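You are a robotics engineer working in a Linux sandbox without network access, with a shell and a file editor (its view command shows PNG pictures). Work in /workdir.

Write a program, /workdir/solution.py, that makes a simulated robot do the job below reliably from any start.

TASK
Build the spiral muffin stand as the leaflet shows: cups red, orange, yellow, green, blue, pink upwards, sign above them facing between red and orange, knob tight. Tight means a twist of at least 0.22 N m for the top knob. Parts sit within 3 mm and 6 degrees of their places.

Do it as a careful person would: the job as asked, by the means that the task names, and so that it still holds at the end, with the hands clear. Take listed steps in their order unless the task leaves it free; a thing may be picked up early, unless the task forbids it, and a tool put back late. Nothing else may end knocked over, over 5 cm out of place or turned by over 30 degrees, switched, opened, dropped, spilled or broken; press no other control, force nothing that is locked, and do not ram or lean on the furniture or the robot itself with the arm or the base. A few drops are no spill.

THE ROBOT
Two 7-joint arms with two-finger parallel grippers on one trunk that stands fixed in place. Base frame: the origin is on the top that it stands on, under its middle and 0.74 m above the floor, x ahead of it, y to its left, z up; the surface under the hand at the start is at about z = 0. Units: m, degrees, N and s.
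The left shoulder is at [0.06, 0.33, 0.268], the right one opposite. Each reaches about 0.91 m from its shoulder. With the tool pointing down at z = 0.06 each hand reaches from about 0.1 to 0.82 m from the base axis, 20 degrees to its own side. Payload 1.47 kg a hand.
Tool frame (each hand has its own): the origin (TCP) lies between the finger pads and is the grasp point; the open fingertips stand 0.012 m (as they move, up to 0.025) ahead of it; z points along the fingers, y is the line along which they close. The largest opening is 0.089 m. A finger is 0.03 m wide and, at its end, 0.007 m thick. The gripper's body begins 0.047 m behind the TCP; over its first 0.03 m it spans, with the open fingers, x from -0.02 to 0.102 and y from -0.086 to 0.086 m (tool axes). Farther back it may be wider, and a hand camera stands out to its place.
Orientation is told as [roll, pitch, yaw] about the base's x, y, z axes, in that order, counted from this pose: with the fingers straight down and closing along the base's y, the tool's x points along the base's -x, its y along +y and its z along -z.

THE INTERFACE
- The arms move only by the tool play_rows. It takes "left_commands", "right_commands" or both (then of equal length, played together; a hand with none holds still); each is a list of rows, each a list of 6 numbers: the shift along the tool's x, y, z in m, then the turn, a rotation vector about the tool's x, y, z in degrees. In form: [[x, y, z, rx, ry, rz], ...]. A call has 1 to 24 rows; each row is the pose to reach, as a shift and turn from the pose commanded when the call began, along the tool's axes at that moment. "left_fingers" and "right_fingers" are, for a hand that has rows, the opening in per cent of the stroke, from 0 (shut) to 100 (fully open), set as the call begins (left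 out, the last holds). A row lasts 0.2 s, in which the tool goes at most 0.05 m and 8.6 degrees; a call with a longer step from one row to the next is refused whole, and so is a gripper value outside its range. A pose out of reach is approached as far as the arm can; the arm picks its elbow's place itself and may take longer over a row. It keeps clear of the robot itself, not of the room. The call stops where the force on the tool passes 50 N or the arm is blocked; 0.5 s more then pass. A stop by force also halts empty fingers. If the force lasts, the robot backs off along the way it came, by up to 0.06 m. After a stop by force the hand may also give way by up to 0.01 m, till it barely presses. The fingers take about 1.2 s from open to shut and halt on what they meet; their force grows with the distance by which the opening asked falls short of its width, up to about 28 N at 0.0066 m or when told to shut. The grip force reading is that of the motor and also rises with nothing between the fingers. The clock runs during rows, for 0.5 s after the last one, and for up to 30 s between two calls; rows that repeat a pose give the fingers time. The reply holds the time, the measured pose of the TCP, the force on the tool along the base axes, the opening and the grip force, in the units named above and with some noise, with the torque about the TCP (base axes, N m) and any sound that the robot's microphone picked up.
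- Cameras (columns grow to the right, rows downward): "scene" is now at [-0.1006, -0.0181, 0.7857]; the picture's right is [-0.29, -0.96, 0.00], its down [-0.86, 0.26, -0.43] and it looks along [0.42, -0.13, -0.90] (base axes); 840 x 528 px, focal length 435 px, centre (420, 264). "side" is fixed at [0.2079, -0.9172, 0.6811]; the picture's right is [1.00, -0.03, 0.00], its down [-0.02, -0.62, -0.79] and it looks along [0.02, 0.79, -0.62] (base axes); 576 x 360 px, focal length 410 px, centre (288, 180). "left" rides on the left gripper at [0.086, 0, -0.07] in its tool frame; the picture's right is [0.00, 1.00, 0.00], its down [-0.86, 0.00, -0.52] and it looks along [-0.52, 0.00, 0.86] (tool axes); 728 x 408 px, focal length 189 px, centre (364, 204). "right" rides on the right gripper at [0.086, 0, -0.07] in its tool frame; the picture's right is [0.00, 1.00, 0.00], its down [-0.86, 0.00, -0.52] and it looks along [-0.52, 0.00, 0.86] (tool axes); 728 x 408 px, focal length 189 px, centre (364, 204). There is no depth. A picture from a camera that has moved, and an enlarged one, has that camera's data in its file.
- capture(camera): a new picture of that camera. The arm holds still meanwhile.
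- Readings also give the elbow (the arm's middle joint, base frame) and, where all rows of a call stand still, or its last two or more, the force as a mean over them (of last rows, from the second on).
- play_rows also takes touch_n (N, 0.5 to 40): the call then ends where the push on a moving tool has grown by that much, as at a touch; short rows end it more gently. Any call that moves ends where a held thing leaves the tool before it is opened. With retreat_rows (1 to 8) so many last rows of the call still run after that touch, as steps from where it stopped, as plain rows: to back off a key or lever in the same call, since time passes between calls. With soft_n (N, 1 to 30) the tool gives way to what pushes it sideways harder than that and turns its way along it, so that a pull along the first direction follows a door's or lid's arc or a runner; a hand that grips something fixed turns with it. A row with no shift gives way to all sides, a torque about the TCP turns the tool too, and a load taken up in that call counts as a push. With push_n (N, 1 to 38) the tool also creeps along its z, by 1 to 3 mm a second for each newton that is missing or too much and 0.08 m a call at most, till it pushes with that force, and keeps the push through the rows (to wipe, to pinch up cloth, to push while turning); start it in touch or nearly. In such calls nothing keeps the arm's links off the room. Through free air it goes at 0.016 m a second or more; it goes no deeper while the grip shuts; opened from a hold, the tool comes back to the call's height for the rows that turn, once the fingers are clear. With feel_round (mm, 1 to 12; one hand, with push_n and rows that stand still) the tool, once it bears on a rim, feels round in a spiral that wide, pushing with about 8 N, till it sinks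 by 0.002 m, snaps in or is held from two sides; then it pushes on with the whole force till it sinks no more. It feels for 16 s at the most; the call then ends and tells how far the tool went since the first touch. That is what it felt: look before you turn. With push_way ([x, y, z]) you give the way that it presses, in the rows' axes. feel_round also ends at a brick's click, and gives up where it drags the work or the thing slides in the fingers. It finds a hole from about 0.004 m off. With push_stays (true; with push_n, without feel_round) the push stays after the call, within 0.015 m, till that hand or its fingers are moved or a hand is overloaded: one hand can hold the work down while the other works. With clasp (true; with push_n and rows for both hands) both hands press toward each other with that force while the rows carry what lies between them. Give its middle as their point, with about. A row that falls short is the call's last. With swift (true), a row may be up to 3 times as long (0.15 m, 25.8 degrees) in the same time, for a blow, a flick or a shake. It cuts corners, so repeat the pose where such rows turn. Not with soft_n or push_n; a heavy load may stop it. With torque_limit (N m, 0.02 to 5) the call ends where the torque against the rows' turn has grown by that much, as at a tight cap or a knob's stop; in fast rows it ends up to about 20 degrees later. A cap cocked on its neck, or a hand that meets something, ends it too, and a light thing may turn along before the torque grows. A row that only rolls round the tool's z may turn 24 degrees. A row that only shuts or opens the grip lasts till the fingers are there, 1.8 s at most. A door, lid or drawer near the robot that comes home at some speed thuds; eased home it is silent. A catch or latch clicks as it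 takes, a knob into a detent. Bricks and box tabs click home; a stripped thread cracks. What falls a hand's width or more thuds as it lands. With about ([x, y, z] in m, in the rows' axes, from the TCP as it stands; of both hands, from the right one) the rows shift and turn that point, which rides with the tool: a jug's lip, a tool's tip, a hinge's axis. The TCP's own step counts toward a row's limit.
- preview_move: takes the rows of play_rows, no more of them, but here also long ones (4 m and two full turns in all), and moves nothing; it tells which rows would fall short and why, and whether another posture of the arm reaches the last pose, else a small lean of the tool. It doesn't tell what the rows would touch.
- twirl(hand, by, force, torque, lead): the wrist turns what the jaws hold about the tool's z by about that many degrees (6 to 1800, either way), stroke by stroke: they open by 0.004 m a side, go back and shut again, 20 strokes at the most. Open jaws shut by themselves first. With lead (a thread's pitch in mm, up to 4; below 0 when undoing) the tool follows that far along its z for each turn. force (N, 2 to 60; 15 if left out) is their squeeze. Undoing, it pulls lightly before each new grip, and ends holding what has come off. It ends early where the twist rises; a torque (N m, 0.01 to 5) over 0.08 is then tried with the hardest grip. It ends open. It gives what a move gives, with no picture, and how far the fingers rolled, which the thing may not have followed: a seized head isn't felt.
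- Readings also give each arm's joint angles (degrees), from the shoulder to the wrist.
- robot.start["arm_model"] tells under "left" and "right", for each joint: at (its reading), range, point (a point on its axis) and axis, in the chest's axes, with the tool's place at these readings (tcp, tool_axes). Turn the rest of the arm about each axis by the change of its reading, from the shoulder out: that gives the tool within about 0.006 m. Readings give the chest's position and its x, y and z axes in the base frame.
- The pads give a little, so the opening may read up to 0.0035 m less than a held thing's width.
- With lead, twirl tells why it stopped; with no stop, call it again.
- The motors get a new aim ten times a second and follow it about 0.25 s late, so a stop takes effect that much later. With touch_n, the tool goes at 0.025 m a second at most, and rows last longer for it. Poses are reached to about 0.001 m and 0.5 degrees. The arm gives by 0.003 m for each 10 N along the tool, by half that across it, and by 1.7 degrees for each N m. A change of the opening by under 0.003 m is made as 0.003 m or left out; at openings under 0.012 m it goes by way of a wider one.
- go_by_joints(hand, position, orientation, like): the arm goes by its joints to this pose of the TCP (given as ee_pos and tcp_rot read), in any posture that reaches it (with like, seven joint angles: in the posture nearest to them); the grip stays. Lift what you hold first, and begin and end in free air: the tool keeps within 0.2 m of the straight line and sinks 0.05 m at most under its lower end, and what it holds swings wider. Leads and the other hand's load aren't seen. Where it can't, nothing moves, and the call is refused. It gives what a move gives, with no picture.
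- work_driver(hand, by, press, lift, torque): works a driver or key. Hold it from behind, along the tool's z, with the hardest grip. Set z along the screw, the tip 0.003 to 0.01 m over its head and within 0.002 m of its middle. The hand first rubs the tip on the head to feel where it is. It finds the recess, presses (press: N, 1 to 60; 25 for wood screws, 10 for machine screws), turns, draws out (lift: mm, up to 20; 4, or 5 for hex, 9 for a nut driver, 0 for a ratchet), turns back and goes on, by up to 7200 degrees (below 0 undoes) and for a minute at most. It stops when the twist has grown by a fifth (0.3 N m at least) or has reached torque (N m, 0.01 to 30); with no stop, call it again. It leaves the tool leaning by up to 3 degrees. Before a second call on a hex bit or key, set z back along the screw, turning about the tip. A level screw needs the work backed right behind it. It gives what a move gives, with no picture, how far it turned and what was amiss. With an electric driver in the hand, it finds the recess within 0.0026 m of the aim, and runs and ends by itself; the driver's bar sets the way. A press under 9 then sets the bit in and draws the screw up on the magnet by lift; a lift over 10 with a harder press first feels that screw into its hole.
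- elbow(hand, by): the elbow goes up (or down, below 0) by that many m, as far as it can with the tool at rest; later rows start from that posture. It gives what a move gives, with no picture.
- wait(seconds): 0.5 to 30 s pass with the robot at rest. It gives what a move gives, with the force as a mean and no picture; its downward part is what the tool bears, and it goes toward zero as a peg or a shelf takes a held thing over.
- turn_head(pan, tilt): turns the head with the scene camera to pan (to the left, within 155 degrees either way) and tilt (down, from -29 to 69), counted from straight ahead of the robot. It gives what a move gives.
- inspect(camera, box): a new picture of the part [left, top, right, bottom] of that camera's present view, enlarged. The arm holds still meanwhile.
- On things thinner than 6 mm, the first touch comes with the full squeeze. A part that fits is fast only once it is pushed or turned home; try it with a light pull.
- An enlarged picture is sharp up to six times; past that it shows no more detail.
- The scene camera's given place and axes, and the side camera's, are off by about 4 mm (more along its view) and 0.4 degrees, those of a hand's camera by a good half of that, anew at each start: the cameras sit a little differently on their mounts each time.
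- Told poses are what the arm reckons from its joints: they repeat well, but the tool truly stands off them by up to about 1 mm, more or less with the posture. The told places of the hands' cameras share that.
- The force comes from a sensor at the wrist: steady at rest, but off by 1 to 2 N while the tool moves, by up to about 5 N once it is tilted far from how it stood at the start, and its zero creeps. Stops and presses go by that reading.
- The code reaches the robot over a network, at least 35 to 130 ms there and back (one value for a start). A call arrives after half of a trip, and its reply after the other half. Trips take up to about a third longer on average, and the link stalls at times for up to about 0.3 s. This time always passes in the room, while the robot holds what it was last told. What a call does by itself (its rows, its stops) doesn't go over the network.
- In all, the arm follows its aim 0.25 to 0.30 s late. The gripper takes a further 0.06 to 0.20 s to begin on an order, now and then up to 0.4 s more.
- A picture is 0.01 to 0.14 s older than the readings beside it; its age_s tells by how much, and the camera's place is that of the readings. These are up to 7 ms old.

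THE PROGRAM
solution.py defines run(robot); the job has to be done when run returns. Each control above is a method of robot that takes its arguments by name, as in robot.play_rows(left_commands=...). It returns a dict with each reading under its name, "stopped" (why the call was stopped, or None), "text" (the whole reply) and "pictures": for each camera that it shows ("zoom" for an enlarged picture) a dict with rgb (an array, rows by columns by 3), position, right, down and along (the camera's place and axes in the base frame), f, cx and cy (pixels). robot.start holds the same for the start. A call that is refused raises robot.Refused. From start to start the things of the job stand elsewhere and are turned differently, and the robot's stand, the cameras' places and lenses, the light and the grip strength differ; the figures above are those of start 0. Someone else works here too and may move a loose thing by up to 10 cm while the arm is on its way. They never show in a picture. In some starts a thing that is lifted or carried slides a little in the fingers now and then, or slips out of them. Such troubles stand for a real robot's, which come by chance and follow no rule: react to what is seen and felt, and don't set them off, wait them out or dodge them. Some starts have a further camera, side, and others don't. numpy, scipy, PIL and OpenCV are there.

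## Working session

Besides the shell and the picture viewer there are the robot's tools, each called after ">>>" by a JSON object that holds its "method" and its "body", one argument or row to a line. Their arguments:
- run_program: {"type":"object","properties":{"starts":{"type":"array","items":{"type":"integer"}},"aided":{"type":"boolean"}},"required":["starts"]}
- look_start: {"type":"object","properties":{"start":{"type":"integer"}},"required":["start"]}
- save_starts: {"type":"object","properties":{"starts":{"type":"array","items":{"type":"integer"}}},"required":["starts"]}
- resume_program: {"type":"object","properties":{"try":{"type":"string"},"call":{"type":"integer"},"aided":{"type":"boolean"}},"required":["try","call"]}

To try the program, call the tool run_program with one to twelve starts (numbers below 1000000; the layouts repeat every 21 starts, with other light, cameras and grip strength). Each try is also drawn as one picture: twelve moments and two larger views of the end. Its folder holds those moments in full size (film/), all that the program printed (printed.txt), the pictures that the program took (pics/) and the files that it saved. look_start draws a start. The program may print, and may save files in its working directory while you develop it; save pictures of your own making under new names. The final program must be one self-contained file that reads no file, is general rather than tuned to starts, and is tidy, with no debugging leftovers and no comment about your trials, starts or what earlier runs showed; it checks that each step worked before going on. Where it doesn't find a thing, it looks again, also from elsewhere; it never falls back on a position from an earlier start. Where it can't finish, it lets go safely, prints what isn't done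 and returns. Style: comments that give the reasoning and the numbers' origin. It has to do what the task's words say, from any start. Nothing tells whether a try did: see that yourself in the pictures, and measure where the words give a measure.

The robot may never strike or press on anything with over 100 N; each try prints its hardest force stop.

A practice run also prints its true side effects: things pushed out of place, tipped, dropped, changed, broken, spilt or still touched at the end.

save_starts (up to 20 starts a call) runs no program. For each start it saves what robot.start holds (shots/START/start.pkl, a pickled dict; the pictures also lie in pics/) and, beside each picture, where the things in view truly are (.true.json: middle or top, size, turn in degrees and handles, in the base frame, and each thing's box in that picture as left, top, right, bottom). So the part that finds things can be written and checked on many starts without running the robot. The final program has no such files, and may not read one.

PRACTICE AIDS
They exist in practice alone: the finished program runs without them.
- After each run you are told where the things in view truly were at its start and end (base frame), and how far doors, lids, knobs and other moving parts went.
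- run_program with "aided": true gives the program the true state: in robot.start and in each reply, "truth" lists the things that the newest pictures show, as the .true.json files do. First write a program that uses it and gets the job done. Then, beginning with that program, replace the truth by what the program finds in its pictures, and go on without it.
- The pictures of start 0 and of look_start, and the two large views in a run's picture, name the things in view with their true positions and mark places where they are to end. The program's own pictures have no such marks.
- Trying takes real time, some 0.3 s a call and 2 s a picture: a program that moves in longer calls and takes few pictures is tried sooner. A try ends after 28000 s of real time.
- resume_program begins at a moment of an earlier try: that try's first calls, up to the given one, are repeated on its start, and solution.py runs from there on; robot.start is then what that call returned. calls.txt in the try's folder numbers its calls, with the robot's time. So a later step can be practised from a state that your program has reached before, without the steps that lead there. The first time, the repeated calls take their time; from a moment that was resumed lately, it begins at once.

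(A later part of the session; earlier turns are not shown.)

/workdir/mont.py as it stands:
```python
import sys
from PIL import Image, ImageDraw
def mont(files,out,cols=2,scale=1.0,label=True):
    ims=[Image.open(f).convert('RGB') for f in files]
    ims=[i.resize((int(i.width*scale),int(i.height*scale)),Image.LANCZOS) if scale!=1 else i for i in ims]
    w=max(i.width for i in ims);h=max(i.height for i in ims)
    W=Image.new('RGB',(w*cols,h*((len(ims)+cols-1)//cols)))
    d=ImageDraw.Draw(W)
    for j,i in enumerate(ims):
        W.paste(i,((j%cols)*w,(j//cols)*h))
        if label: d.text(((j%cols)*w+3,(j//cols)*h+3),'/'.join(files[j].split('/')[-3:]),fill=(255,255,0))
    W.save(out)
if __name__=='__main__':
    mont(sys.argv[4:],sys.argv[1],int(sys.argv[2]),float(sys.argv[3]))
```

```bash
cd /workdir && grep -v -e route -e spiral -e '^  *File' -e '^  *[~^]' runs/015_start18/log.txt | cut -c1-150 | head -130
```

```text
  27.1 #20 calibrate left <289.7 0.9 0.0 y-30.0 l0.0> 0.9444 [-0.37 0.31 2.87 mm -0.04 -0.02 -0.01]
  27.1 #20 calibrate left <289.7 0.4 0.0 y-29.6 l0.0> 0.8197 [-0.78 2.72 2.57 mm 0.23 0.05 0.04]
  27.1 #20 calibrate left <289.7 0.4 0.0 y-29.9 l0.0> 0.8343 [-0.88 2.81 2.31 mm 0.25 0.08 0.03]
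  27.1 #20 calibrate left <289.7 0.4 0.0 y-29.9 l0.0> 0.8346 [-0.88 2.83 2.30 mm 0.25 0.08 0.03]
  49.2 #39 calibrate right <289.9 -0.2 0.0 y-29.9 l0.0> 0.9372 [-0.59 0.62 3.21 mm -0.07 -0.04 -0.01]
  49.2 #39 calibrate right <290.1 -0.5 0.0 y-29.4 l0.0> 0.8758 [0.09 0.51 2.72 mm -0.13 -0.11 -0.06]
  49.2 #39 calibrate right <290.0 -0.7 0.0 y-30.0 l0.0> 0.8777 [0.01 0.09 1.33 mm -0.26 -0.07 -0.16]
  49.2 #39 calibrate right <290.0 -0.7 0.0 y-30.0 l0.0> 0.8773 [0.01 0.04 1.31 mm -0.28 -0.07 -0.17]
  52.6 #42 stock 2 views; missing [] errors [1 0.2 0.1 0.6 1.2 0.4 0.8 1.2 2.2]
  52.6 #42 PLAN thick collar left 3.112 <129.1 -70.9 0.0 y40.0 l0.0> grasp [-0 -0.6157 -0.788]
  85.3 #50 locate thick collar <128.7 -70.4 0.0 y-133.7 l0.0> 0.9442 0.8669 moved [0.04 -0.66 0.00 mm 0.00 0.00 6.23]
  87.0 #52 locate thick collar <128.8 -70.6 0.0 y-135.1 l0.0> 0.9569 0.757 moved [0.12 0.20 0.00 mm 0.00 0.00 -1.35]
  91.7 #54 gripped 0.036 26.6 [-0.5 0.2 1] off [0.09 -0.21 -0.01 mm 0.29 -0.10 -0.15]
  98.6 #61 in hand thick collar [0.15 -0.17 0.06 mm -0.01 -0.14 0.00] 0.8586 0.036
  98.6 #61 line up thick collar [-0.99 0.19 0.29 mm 0.00 0.00 -0.00] 0.8232
 105.4 #64 lower 0.2242 [-1.6 0.3 0.1] [-0.01 -0.07 0.03] touch
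 107.9 #66 lower 0.2243 [0.1 -0.5 -0.4] [-0.01 -0.09 0.02] touch
 110.3 #68 lower 0.2226 [-0.3 -0.1 -0.3] [0.01 -0.17 0.01] touch
 113.8 #71 lower 0.2247 [-0.1 0.3 0.9] [0.03 -0.1 0] touch
 116.2 #73 lower 0.2241 [0 0 1] [0.04 -0.1 -0.01] touch
 118.5 #75 lower 0.2239 [0.5 -0.5 0.2] [0 -0.1 0.02] touch
 122.2 #78 lower 0.2249 [0.2 -0.2 0] [-0.04 -0.12 0.04] touch
 124.4 #80 lower 0.2259 [0.1 -0.1 0.1] [-0.06 -0.13 0.05] touch
 126.8 #82 lower 0.2252 [-0.6 0.6 0] [-0.01 -0.16 0.02] touch
 130.9 #85 lower 0.2249 [-0.3 0.1 1] [0.02 -0.09 0.02] touch
 133.3 #87 lower 0.2242 [-0.2 0 0.9] [0.02 -0.09 0.02] touch
 135.8 #89 lower 0.2241 [0.6 -0.6 0.2] [0.01 -0.08 0.02] touch
 139.7 #92 lower 0.2245 [0 0.2 1] [-0.02 -0.13 0.03] touch
 142.0 #94 lower 0.2245 [0.1 -0.1 0.2] [-0.07 -0.13 0.05] touch
 144.3 #96 lower 0.2235 [-0.4 0.2 1.2] [-0.02 -0.11 0.03] touch
 148.4 #99 lower 0.2252 [0.6 0.1 -0.2] [-0.08 -0.05 0.07] touch
 150.7 #101 lower 0.2247 [-0.6 -0.1 0] [-0.03 -0.06 0.05] touch
 153.0 #103 lower 0.2249 [0.5 -0.2 -0.1] [-0.05 -0.07 0.05] touch
 157.2 #106 lower 0.2243 [-1.2 0.6 -0.3] [0.01 -0.13 0] touch
 159.6 #108 lower 0.2237 [0.1 0.4 0.7] [-0.02 -0.11 0.02] touch
 162.0 #110 lower 0.2238 [0 0.8 0] [-0.05 -0.04 0.05] touch
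 163.0 #111 TROUBLE the thick collar does not go onto the post
 186.9 #125 stock 2 views; missing [] errors [1.4 2.5 0.7 1.6 0.3 2.5 1.1 1.2 2.9]
 186.9 #125 PLAN thick collar right 2.953 <479.7 -116.8 0.0 y0.1 l0.0> grasp [0.5947 0.1593 -0.788]
 196.5 #129 locate thick collar <481.7 -119.8 0.0 y-118.4 l0.0> 0.9741 0.9111 moved [1.52 3.23 0.00 mm 0.00 0.00 1.49]
 198.2 #131 locate thick collar <481.7 -119.8 0.0 y-117.0 l0.0> 0.971 0.7975 moved [-0.01 -0.00 0.00 mm 0.00 0.00 1.41]
 202.9 #133 gripped 0.0348 27.3 [-0.2 0.5 0.9] off [-0.34 0.51 -0.05 mm -0.36 -0.30 -0.07]
 209.4 #140 in hand thick collar [0.12 0.36 0.17 mm 0.01 -0.09 0.00] 0.8174 0.0348
 209.4 #140 line up thick collar [0.83 -0.25 0.07 mm 0.00 0.00 0.02] 0.8686
 216.7 #143 lower 0.2178 [2.5 -0.6 0.8] [0.05 -0.03 0.01] 
 219.4 #144 lower 0.1766 [-0.1 0.2 -0.3] [0.1 0.02 0] 
 222.0 #145 lower 0.1364 [0 0.1 -0.2] [0.09 0.04 -0.01] 
 224.7 #146 lower 0.09582 [-0.3 0.1 -0.1] [0.07 0.03 -0.01] 
 227.3 #147 lower 0.0553 [-0.3 0.1 -0.1] [0.07 0.03 -0.01] 
 229.3 #148 lower 0.0276 [-0.2 0.3 -0.2] [0.06 0.06 -0.03] 
 231.6 #149 lower 0.02196 [-0.5 -2.2 3.3] [-0.02 0.01 -0.04] 
 235.3 #152 seat thick collar [0.07 0.54 -0.32 mm 0.00 0.12 -0.08] 0.9505
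 238.7 #153 PLAN arm right 1.402 <510.9 -49.0 0.0 y-178.5 l0.0> grasp [0.3957 -0.4716 -0.788]
 245.9 #158 locate arm <512.4 -50.7 0.0 y-178.7 l0.0> 0.8387 0.7854 moved [-1.49 1.76 0.00 mm 0.00 0.00 -0.25]
 247.6 #160 locate arm <512.0 -50.2 0.0 y-178.5 l0.0> 0.9034 0.7491 moved [0.43 -0.49 0.00 mm 0.00 0.00 0.23]
 251.9 #162 gripped 0.0296 27.8 [-1.1 0.2 1.2] off [-0.57 0.11 -0.34 mm -0.13 0.30 0.09]
 259.0 #169 in hand arm [0.57 0.34 0.32 mm 0.04 -0.15 -0.20] 0.5493 0.0296
 259.0 #169 line up arm [0.44 0.11 0.16 mm 0.00 0.00 -0.01] 0.9105
 266.4 #172 lower 0.2178 [-0.3 0.1 0.2] [-0.1 -0.13 0.13] 
 269.0 #173 lower 0.1766 [0 -0.2 0.2] [-0.07 -0.14 0.12] 
 271.7 #174 lower 0.1369 [0 -0.1 0.3] [-0.06 -0.15 0.11] 
 274.3 #175 lower 0.09601 [0 0.1 0.1] [-0.1 -0.12 0.14] 
 277.0 #176 lower 0.05521 [-0.2 0.1 -0.2] [-0.05 -0.12 0.1] 
 278.2 #177 lower 0.04641 [-0.3 0.1 0.2] [-0.07 -0.15 0.12] 
 280.6 #178 lower 0.04042 [-0.7 -1 3.9] [-0.09 -0.1 0.14] 
 283.7 #181 seat arm [0.16 -0.09 -0.27 mm 0.00 0.59 -0.17] 0.7979
 286.9 #182 PLAN arm right 1.729 <225.3 134.2 0.0 y71.5 l0.0> grasp [0.3078 -0.5332 -0.788]
 293.1 #186 locate arm <225.4 132.6 0.0 y71.2 l0.0> 0.8273 0.7674 moved [-1.45 -0.59 0.00 mm 0.00 0.00 -0.36]
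 294.8 #188 locate arm <224.6 132.4 0.0 y70.9 l0.0> 0.79 0.726 moved [-0.46 0.71 0.00 mm 0.00 0.00 -0.28]
 299.2 #190 gripped 0.03 27.8 [0.2 -2.4 0.5] off [0.15 0.04 -0.02 mm 0.11 -0.00 0.40]
 307.8 #198 in hand arm [1.05 0.59 -0.12 mm 0.04 -0.12 0.16] 0.5568 0.03
 307.8 #198 line up arm [-0.31 0.17 -0.15 mm 0.00 0.00 0.02] 0.8704
 315.3 #201 lower 0.217 [0.1 0.2 -0.4] [0.06 0.03 -0.03] 
 318.0 #202 lower 0.1766 [0.1 0.2 -0.2] [0.04 0.03 -0.01] 
 320.6 #203 lower 0.1362 [0 0.2 -0.1] [0.05 0 0] 
 323.3 #204 lower 0.0957 [0 0 -0.2] [0.05 0.01 -0.01] 
 325.1 #205 lower 0.0716 [-0.1 0 0] [0.06 0 0] 
 327.3 #206 lower 0.0657 [-0.2 -0.9 3.3] [0.03 0.06 -0.02] 
 330.2 #209 seat arm [-0.13 -0.25 0.09 mm 0.00 0.98 -0.15] 0.665
 333.2 #210 PLAN arm right 1.365 <99.2 187.4 0.0 y47.9 l0.0> grasp [-0.4716 0.3957 -0.788]
 337.2 #213 locate arm <99.4 185.3 0.0 y48.0 l0.0> 0.8636 0.7688 moved [-1.43 -1.51 0.00 mm 0.00 0.00 0.11]
 338.9 #215 locate arm <99.2 185.6 0.0 y47.8 l0.0> 0.7833 0.7725 moved [0.14 0.32 0.00 mm 0.00 0.00 -0.28]
 343.3 #217 gripped 0.0291 28.1 [-1.1 1.3 1] off [0.45 -0.17 0.26 mm -0.22 -0.10 -0.03]
 349.5 #223 in hand arm [0.47 0.34 0.31 mm -0.02 0.28 0.30] 0.5305 0.0291
 349.5 #223 line up arm [0.19 0.19 0.56 mm 0.00 0.00 0.05] 0.8261
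 356.4 #226 lower 0.2237 [-0.7 0.5 0.6] [-0.08 -0.2 0.04] touch
 358.9 #228 lower 0.223 [-1.2 0.6 -0.9] [-0.09 -0.21 0.05] touch
 361.9 #230 lower 0.2187 [-0.5 0 -0.4] [-0.12 -0.21 0.06] touch
 364.5 #231 lower 0.1785 [0.1 0.1 0.1] [-0.11 -0.22 0.07] 
 367.2 #232 lower 0.1381 [0.1 0 0.3] [-0.11 -0.24 0.07] 
 369.8 #233 lower 0.0977 [0.3 0 0.1] [-0.1 -0.24 0.06] 
 372.1 #234 lower 0.0922 [0 0.2 1.5] [-0.09 -0.23 0.06] 
 374.9 #237 seat arm [-0.21 0.08 -0.41 mm -0.00 0.54 -0.49] 0.7388
 377.7 #238 PLAN arm right 1.26 <357.3 129.0 0.0 y110.6 l0.0> grasp [-0.5332 -0.3078 -0.788]
 384.1 #243 locate arm <358.1 127.3 0.0 y110.1 l0.0> 0.887 0.8659 moved [-1.89 -0.14 0.00 mm 0.00 0.00 -0.48]
 385.9 #245 locate arm <358.2 127.1 0.0 y110.4 l0.0> 0.7955 0.7772 moved [-0.23 -0.03 0.00 mm 0.00 0.00 0.26]
 390.4 #247 gripped 0.03 28.3 [0.2 -1.6 0.5] off [0.48 0.43 0.49 mm 0.05 0.20 -0.33]
 397.3 #254 in hand arm [1.16 -0.01 -0.22 mm 0.02 0.59 -0.48] 0.4642 0.03
 397.3 #254 line up arm [-0.22 -0.38 -0.25 mm 0.00 0.00 -0.00] 0.838
 404.2 #257 lower 0.2224 [0 -0.2 -0.4] [0.13 0.04 0.03] touch
 407.1 #259 lower 0.2174 [2.4 0.1 0.9] [0.15 -0.06 0.04] 
 409.8 #260 lower 0.1769 [0.3 -0.1 0.3] [0.13 0.03 0.03] 
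 412.4 #261 lower 0.1356 [-0.1 0 -0.1] [0.14 0.06 0.01] 
 413.9 #262 lower 0.1237 [-0.1 0.1 0] [0.15 0.05 0.02] 
 416.1 #263 lower 0.1174 [-0.2 -0.4 1.3] [0.14 0.03 0.03] 
 419.0 #266 seat arm [-0.06 -0.10 -0.07 mm 0.00 0.41 0.34] 0.736
 421.4 #267 PLAN arm left 2.026 <239.8 -126.6 0.0 y-76.7 l0.0> grasp [0.2106 0.5785 -0.788]
 434.7 #276 locate arm <239.2 -125.8 0.0 y-76.6 l0.0> 0.849 0.7867 moved [-0.84 -0.38 0.00 mm 0.00 0.00 0.13]
 436.3 #278 locate arm <238.6 -126.1 0.0 y-76.4 l0.0> 0.7895 0.7439 moved [0.11 -0.67 0.00 mm 0.00 0.00 0.23]
 441.0 #280 gripped 0.0291 28 [0.2 0.7 0.6] off [-0.12 -0.39 -0.69 mm 0.18 0.40 -0.28]
 452.1 #288 in hand arm [1.09 0.01 -0.19 mm -0.05 -0.06 0.14] 0.5429 0.0291
 452.1 #288 line up arm [-1.18 -0.05 0.09 mm 0.00 0.00 -0.02] 0.8438
 459.6 #291 lower 0.217 [-0.3 0 0.3] [-0.05 -0.11 0.08] 
 462.3 #292 lower 0.1763 [-0.5 0.1 0.1] [-0.06 -0.11 0.09] 
 464.3 #293 lower 0.1499 [-0.2 0.2 0.5] [-0.05 -0.11 0.09] 
 466.6 #294 lower 0.1431 [-0.4 0.2 1] [-0.1 -0.08 0.1] 
 469.4 #297 seat arm [0.01 0.22 -0.58 mm 0.00 0.89 -0.75] 0.7132
 471.6 #298 TROUBLE no hand can take the arm to its place
 501.6 #303 stock 2 views; missing [] errors [0.7 1.1 2.5]
 501.6 #303 TROUBLE no hand can take the arm to its place
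 537.7 #309 stock 2 views; missing [] errors [0.8 1 2.4]
 537.7 #309 TROUBLE no hand can take the arm to its place
 537.7 #309 Traceback (most recent call last):
    try: _run(robot)
    Job(robot).build()
    self.put_on(name, place)
    plan, between = self.detour(parts, target)
    raise Trouble(f"no hand can take the {parts[0].name} to its place")
<run_path>.Trouble: no hand can take the arm to its place
```

```bash
cd /workdir && for s in 3 5 9; do echo == $s; grep -v -e spiral -e '^  *File' -e '^  *[~^]' runs/015_start$s/log.txt | grep '#' | cut -c1-170 | grep -v -e 'calibrate.*xx' | tail -22; done; cat runs/015_start3/calls.txt | cut -c1-400
```

```text
== 3
   4.8 #5 route right [[38, 20, 9, 60, 12, 114, -129], [-75, -20, 0, 55, 0, 145, 0]]
   9.8 #7 Traceback (most recent call last):
   9.8 #7 END real 13 s
== 5
  15.1 #12 route left [[28, -14, 12, 118, 32, 84, 70], [20, -19, 33, 118, 11, 79, 125]]
  17.0 #14 route left [[20, -19, 33, 118, 10, 79, 125], [46, -29, 1, 136, 30, 59, 110]]
  18.5 #16 route left [[43, -29, 3, 136, 31, 60, 109], [35, -16, 22, 117, 6, 78, -40]]
  22.3 #18 route left [[37, -16, 20, 117, 5, 78, -40], [35, -17, 35, 120, -21, 78, -80]]
  24.0 #20 calibrate left <260.1 -13.7 0.0 y27.0 l0.0> 0.936 [0.90 1.85 2.77 mm -0.15 0.06 0.02]
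  24.0 #20 calibrate left <260.1 -13.9 0.0 y28.0 l0.0> 0.8634 [0.10 2.54 2.68 mm -0.10 0.17 0.08]
  24.0 #20 calibrate left <260.1 -13.9 0.0 y27.3 l0.0> 0.8142 [0.25 2.59 2.61 mm -0.09 0.12 0.21]
  24.0 #20 calibrate left <260.1 -14.0 0.0 y27.3 l0.0> 0.8136 [0.26 2.60 2.60 mm -0.09 0.11 0.22]
  24.0 #20 route left [[36, -17, 34, 120, -21, 78, -80], [15, -66, 6, 131, 6, 100, 0]]
  28.4 #24 route left [[15, -66, 6, 131, 6, 100, 0], [-90, -20, 0, 55, 0, 145, 0]]
  32.1 #26 route right [[1, -20, 0, 55, 0, 145, 1], [38, -20, 17, 121, 6, 78, -40]]
  35.0 #29 route right [[38, -20, 17, 121, 6, 78, -40], [41, -14, 30, 117, -21, 87, -65]]
  36.4 #31 route right [[41, -15, 30, 118, -20, 87, -65], [73, -22, -12, 123, -5, 78, -130]]
  38.6 #33 route right [[71, -22, -11, 123, -4, 78, -130], [35, -41, 28, 142, -5, 55, -130]]
  40.3 #35 route right [[35, -41, 28, 142, -4, 55, -130], [41, -20, 14, 121, 5, 78, 30]]
  45.1 #38 route right [[40, -20, 14, 122, 5, 78, 30], [35, -18, 4, 123, 30, 84, 70]]
  46.8 #40 calibrate right <260.0 -12.7 0.0 y39.3 l0.0> 0.06278 [0.80 -0.62 0.28 mm 0.04 0.05 0.02]
  46.8 #40 calibrate right <259.7 -13.2 0.0 y36.4 l0.0> 0.09471 [0.65 -0.90 -0.34 mm 0.07 0.03 -0.00]
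  46.8 #40 calibrate right <259.5 -13.5 0.0 y37.5 l0.0> 0.09831 [0.65 -1.46 2.82 mm 0.13 -0.04 0.01]
  46.8 #40 calibrate right <259.6 -13.6 0.0 y38.8 l0.0> 0.1038 [0.43 -1.66 4.02 mm 0.17 -0.01 0.01]
  46.8 #40 Traceback (most recent call last):
  46.8 #40 END real 59 s
== 9
  89.3 #53 locate thick collar <319.6 168.3 0.0 y-179.1 l0.0> 0.9394 0.3873 moved [-2.12 -2.02 0.00 mm 0.00 0.00 21.00]
  89.3 #53 TROUBLE the thick collar is not where it was seen
  91.7 #55 route left [[49, -5, 6, 144, -33, 68, -35], [37, -38, 20, 118, 4, 86, 35]]
  95.7 #58 route left [[38, -38, 20, 118, 4, 86, 35], [-75, -20, 0, 55, 0, 145, 0]]
 101.5 #62 route right [[-15, -20, 0, 55, 0, 145, 0], [-18, -67, -2, 131, -3, 100, 0]]
 103.9 #64 stock 2 views; missing [] errors [0.7 1 0.6 1.5 1.7 2.3 3.1 2.1 3.7]
 103.9 #64 PLAN thick collar left 3.811 <318.0 167.5 0.0 y0.1 l0.0> grasp [-0.1593 -0.5947 -0.788]
 109.2 #65 route right [[-18, -66, -3, 131, -3, 100, 0], [-15, -20, 0, 55, 0, 145, 0]]
 111.6 #66 route left [[-77, -20, 1, 55, 1, 145, -1], [25, -17, 28, 131, -22, 88, -49], [25, -3, 29, 142, -29, 69, -34]]
 119.1 #72 locate thick collar <319.5 168.3 0.0 y-178.9 l0.0> 0.9095 0.3875 moved [-1.55 -0.78 0.00 mm 0.00 0.00 0.96]
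 119.1 #72 TROUBLE the thick collar is not where it was seen
 121.4 #74 route left [[24, -3, 30, 142, -29, 69, -34], [37, -38, 20, 118, 4, 86, 35]]
 125.3 #77 route left [[37, -39, 21, 118, 4, 86, 35], [-75, -20, 0, 55, 0, 145, 0]]
 131.4 #81 route right [[-15, -20, 0, 55, 0, 145, 0], [-18, -67, -2, 131, -3, 100, 0]]
 133.8 #83 stock 2 views; missing [] errors [1 0.9 0.6 1.8 1.7 2.4 3 2 3.9]
 133.8 #83 PLAN thick collar left 3.799 <318.1 167.4 0.0 y0.1 l0.0> grasp [-0.1593 -0.5947 -0.788]
 138.6 #84 route right [[-17, -66, -3, 131, -3, 100, 1], [-15, -20, 0, 55, 0, 145, 0]]
 141.0 #85 route left [[-77, -20, 1, 55, 1, 145, -1], [25, -17, 28, 131, -22, 88, -49], [25, -3, 29, 142, -29, 69, -34]]
 147.6 #91 locate thick collar <319.6 168.1 0.0 y-179.1 l0.0> 0.9009 0.2576 moved [-1.50 -0.73 0.00 mm 0.00 0.00 0.83]
 147.6 #91 TROUBLE the thick collar is not where it was seen
 147.6 #91 Traceback (most recent call last):
 147.6 #91 END real 178 s
1 2.3 s play_rows
2 4.8 s play_rows
3 5.0 s capture
4 5.1 s capture
5 5.3 s capture
6 8.3 s go_by_joints
7 9.8 s go_by_joints
```

```bash
cd /workdir && ls runs/015_start5/pics | grep png | tr '\n' ' '; python mont.py /tmp/a.png 4 0.55 $(ls runs/015_start5/pics/*.png | tail -9 | head -5) $(ls runs/015_start9/fit*.jpg | tail -1) $(ls runs/015_start9/fit*.jpg | tail -4 | head -1) runs/015_start18/fit019.jpg; sed -n 20,30p runs/015_start5/calls.txt
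```

```text
000_left.png 000_right.png 000_scene.png 000_side.png 003_left.png 004_right.png 005_scene.png 011_zoom.png 014_zoom.png 016_zoom.png 018_zoom.png 021_zoom.png 023_zoom.png 027_zoom.png 028_left.png 034_zoom.png 036_zoom.png 039_zoom.png 041_zoom.png 045_zoom.png 047_zoom.png 20 24.1 s inspect
21 26.8 s go_by_joints
22 28.4 s go_by_joints
23 28.4 s inspect
24 28.5 s capture
25 30.3 s go_by_joints
26 32.1 s go_by_joints
27 33.6 s go_by_joints
28 35.0 s go_by_joints
29 35.0 s inspect
30 36.4 s go_by_joints
```

View /tmp/a.png

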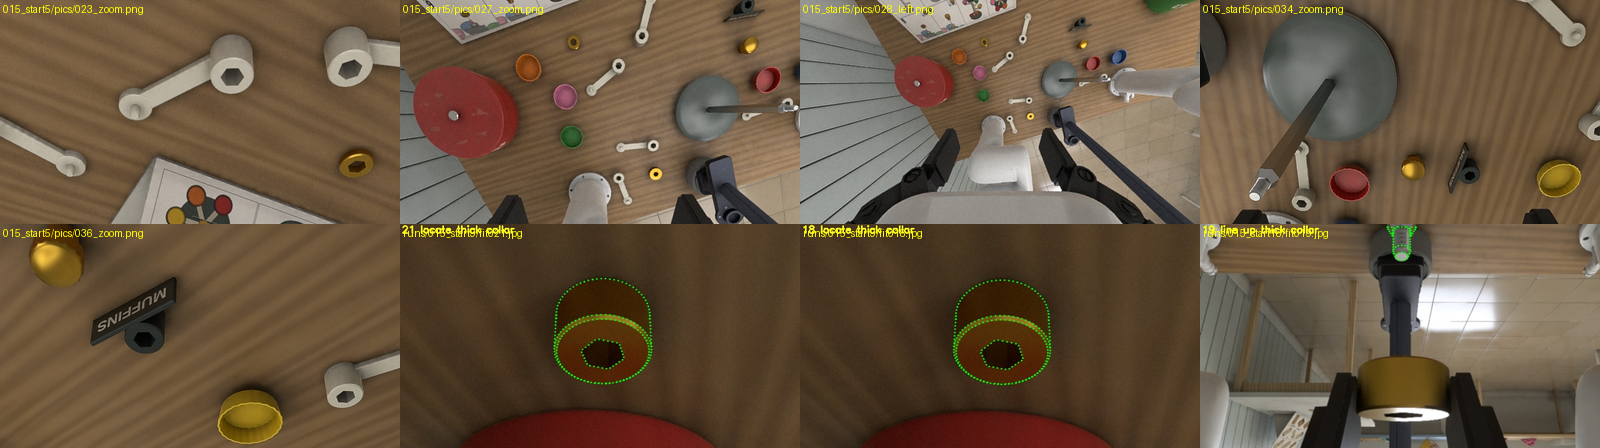

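```bash
cd /workdir; ls; wc -l src/*.py dev/*.py; cat build.py; cat src/a_base.py src/b_shape.py
```

```text
build.py
dev
mont.py
pics
runs
shots
solution.py
src
start0
    81 src/a_base.py
    90 src/b_shape.py
   142 src/c_parts.py
   118 src/d_arm.py
   202 src/e_room.py
   124 src/f_view.py
   153 src/f_yfind.py
    85 src/g_rig.py
   147 src/h_eyes.py
   384 src/i_job.py
     9 dev/caps.py
    14 dev/data.py
    50 dev/dims.py
    22 dev/dims2.py
    12 dev/dims_head.py
    30 dev/dims_tail.py
    24 dev/e1.py
    31 dev/e2.py
    25 dev/e3.py
    22 dev/e4.py
    28 dev/e5.py
    26 dev/e6.py
    25 dev/e7.py
    26 dev/e8.py
    43 dev/e9.py
     9 dev/fits.py
    55 dev/hooks.py
    18 dev/kin0.py
    52 dev/kin1.py
    26 dev/lay.py
    79 dev/lib0.py
    31 dev/load.py
    39 dev/ov.py
    15 dev/ov2.py
    16 dev/rect.py
     9 dev/showshots.py
    10 dev/t1.py
    20 dev/t10.py
    19 dev/t11.py
    44 dev/t2.py
    31 dev/t3.py
    30 dev/t4.py
    13 dev/t5.py
    19 dev/t6.py
    33 dev/t7.py
    13 dev/t8.py
    17 dev/t9.py
    46 dev/vis0.py
  2557 total
import sys,glob,re
text=''.join(open(f).read() for f in sorted(glob.glob('/workdir/src/*.py')))
if sys.argv[1:2]==['final']:
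    text=''.join(l for l in text.splitlines(True) if not re.match(r'\s*trace(_\w+)?\(',l))
else:
    text+=open('/workdir/dev/hooks.py').read()+''.join(open(f).read() for f in sys.argv[2:])
compile(text,'solution.py','exec');open('/workdir/solution.py','w').write(text);print(text.count('\n'),'lines')
import copy
import functools
import itertools
from dataclasses import dataclass

import cv2
import numpy as np
from scipy import ndimage
from scipy.sparse.csgraph import dijkstra
from scipy.spatial import ConvexHull
from scipy.spatial.transform import Rotation

# ---------------------------------------------------------------------------------------------
# Poses: 4 x 4 matrices in metres; angles are degrees unless a name or docstring says otherwise.
# ---------------------------------------------------------------------------------------------
HANDS = ("left", "right")
OTHER = {"left": "right", "right": "left"}
TOOL_DOWN = np.diag([-1.0, 1.0, -1.0])  # the tool's axes at roll = pitch = yaw = 0
UP = np.array([0.0, 0.0, 1.0])


def pose_of(position=(0, 0, 0), axes=np.eye(3)):
    pose = np.eye(4)
    pose[:3, :3], pose[:3, 3] = axes, position
    return pose


def turn(axis, angle):
    return Rotation.from_euler(axis, angle, degrees=True).as_matrix()


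def upright(x, y, z, yaw):
    return pose_of((x, y, z), turn("z", yaw))


def nudge(change):
    """The pose for a shift (first three numbers) and a rotation vector (last three)."""
    return pose_of(change[:3], Rotation.from_rotvec(change[3:6], degrees=True).as_matrix())


def change_of(pose):
    return np.r_[pose[:3, 3], Rotation.from_matrix(pose[:3, :3]).as_rotvec(degrees=True)]


def shifted(pose, shift):
    return pose_of(pose[:3, 3] + shift, pose[:3, :3])


def inverse(pose):
    return pose_of(-pose[:3, 3] @ pose[:3, :3], pose[:3, :3].T)


def apply(pose, points):
    return np.asarray(points) @ pose[:3, :3].T + pose[:3, 3]


def yaw_of(pose):
    return np.degrees(np.arctan2(pose[1, 0] - pose[0, 1], pose[0, 0] + pose[1, 1]))


def lean_of(pose):
    return np.degrees(np.arccos(np.clip(pose[2, 2], -1, 1)))


def wrap(angle, period=360.0):
    return (angle + period / 2) % period - period / 2


def heading(angle):
    angle = np.radians(angle)
    return np.stack([np.cos(angle), np.sin(angle), np.zeros_like(angle)], -1)


def unit(vectors):
    return vectors / np.maximum(np.linalg.norm(vectors, axis=-1, keepdims=True), 1e-12)


def apart(a, b):
    """The level distance between two poses."""
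    return np.linalg.norm(a[:2, 3] - b[:2, 3])


# ---------------------------------------------------------------------------------------------
# Shapes: the edges that a camera can see of a thing, and the convex solids that hide them.
# ---------------------------------------------------------------------------------------------
class Shape:
    """A thing in its own frame, built from convex solids. Sizes are given in millimetres."""

    def __init__(self, spacing=1.5):
        self.spacing = spacing
        self.points, self.tangents = np.empty((0, 3)), np.empty((0, 3))
        self.planes, self.firsts = np.empty((0, 4)), []  # all solids' faces, and each solid's first
        self.cones = []

    def _add_edge(self, points, tangents):
        self.points = np.r_[self.points, points / 1000]
        self.tangents = np.r_[self.tangents, unit(tangents)]

    def _add_solid(self, corners):
        planes = np.unique(ConvexHull(corners / 1000).equations.round(7), axis=0)
        planes[:, 3] += 0.00012  # a little smaller, so that a solid does not hide its own edges
        self.firsts.append(len(self.planes))
        self.planes = np.r_[self.planes, planes]

    def line(self, a, b):
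        count = int(np.linalg.norm(b - a) / self.spacing)
        share = (np.arange(count)[:, None] + 0.5) / max(count, 1)
        self._add_edge(a + share * (b - a), np.tile(b - a, (count, 1)))
        return self

    def outline(self, corners):
        for a, b in zip(corners, np.roll(corners, 1, 0)):
            self.line(a, b)
        return self

    def circle(self, radius, z, x=0.0):
        angles = np.linspace(0, 360, int(2 * np.pi * radius / self.spacing), endpoint=False)
        self._add_edge(heading(angles) * radius + (x, 0, z), heading(angles + 90))
        return self

    def turned(self, profile, x=0.0):
        """A convex solid of revolution from its (radius, height) corners, lowest first."""
        ring = heading(np.arange(0, 360, 15.0))
        self._add_solid(np.concatenate([ring * radius + (x, 0, z) for radius, z in profile]))
        for radius, z in profile:
            self.circle(radius, z, x)
        self.cones += [np.r_[x, low, high] / 1000 for low, high in zip(profile, profile[1:])]
        return self

    def prism(self, low, high):
        self._add_solid(np.r_[low, high])
        for a, b in zip(low, high):
            self.line(a, b)
        return self.outline(low).outline(high)

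    def box(self, xs, ys, zs):
        plan = [(xs[0], ys[0]), (xs[1], ys[0]), (xs[1], ys[1]), (xs[0], ys[1])]
        return self.prism(*(np.c_[plan, np.full(4, float(z))] for z in zs))

    def hides(self, points, eye):
        """Which points lie behind or inside this thing, seen from the eye (own frame)."""
        start = self.planes[:, :3] @ points.T + self.planes[:, 3:]
        slope = (self.planes @ np.r_[eye, 1])[:, None] - start
        crossing = -start / np.where(np.abs(slope) < 1e-12, 1e-12, slope)
        enters = np.maximum.reduceat(np.where(slope < 0, crossing, 0), self.firsts)
        leaves = np.minimum.reduceat(np.where(slope >= 0, crossing, 1), self.firsts)
        return (enters.clip(0) < leaves.clip(None, 1)).any(0)

    def edges(self, eye):
        """Points and directions of the edges and round flanks that the eye sees (own frame)."""
        points, tangents = [self.points], [self.tangents]
        for x, r0, z0, r1, z1 in self.cones:
            count = int(1000 * np.hypot(r1 - r0, z1 - z0) / self.spacing)
            reach = max(np.hypot(eye[0] - x, eye[1]), 1e-9)
            # The sight line grazes a cone where its radius, carried on to the eye's height,
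            # is the eye's distance from the axis times the cosine of the angle between them.
            cosine = (r0 + (r1 - r0) * (eye[2] - z0) / (z1 - z0)) / reach
            for side in (-1, 1) if count and abs(cosine) < 1 else ():
                out = heading(np.degrees(np.arctan2(eye[1], eye[0] - x) + side * np.arccos(cosine)))
                a, b = out * r0 + (x, 0, z0), out * r1 + (x, 0, z1)
                points.append(a + (np.arange(count)[:, None] + 0.5) / count * (b - a))
                tangents.append(np.tile(unit(b - a), (count, 1)))
        points, tangents = np.concatenate(points), np.concatenate(tangents)
        seen = ~self.hides(points, eye)
        return points[seen], tangents[seen]


def hexagon(across_flats, z, yaw=0.0):
    """Corners of a hexagon with a flat facing along yaw."""
    return heading(np.arange(30, 390, 60.0) + yaw) * across_flats / np.sqrt(3) + (0, 0, z)
```

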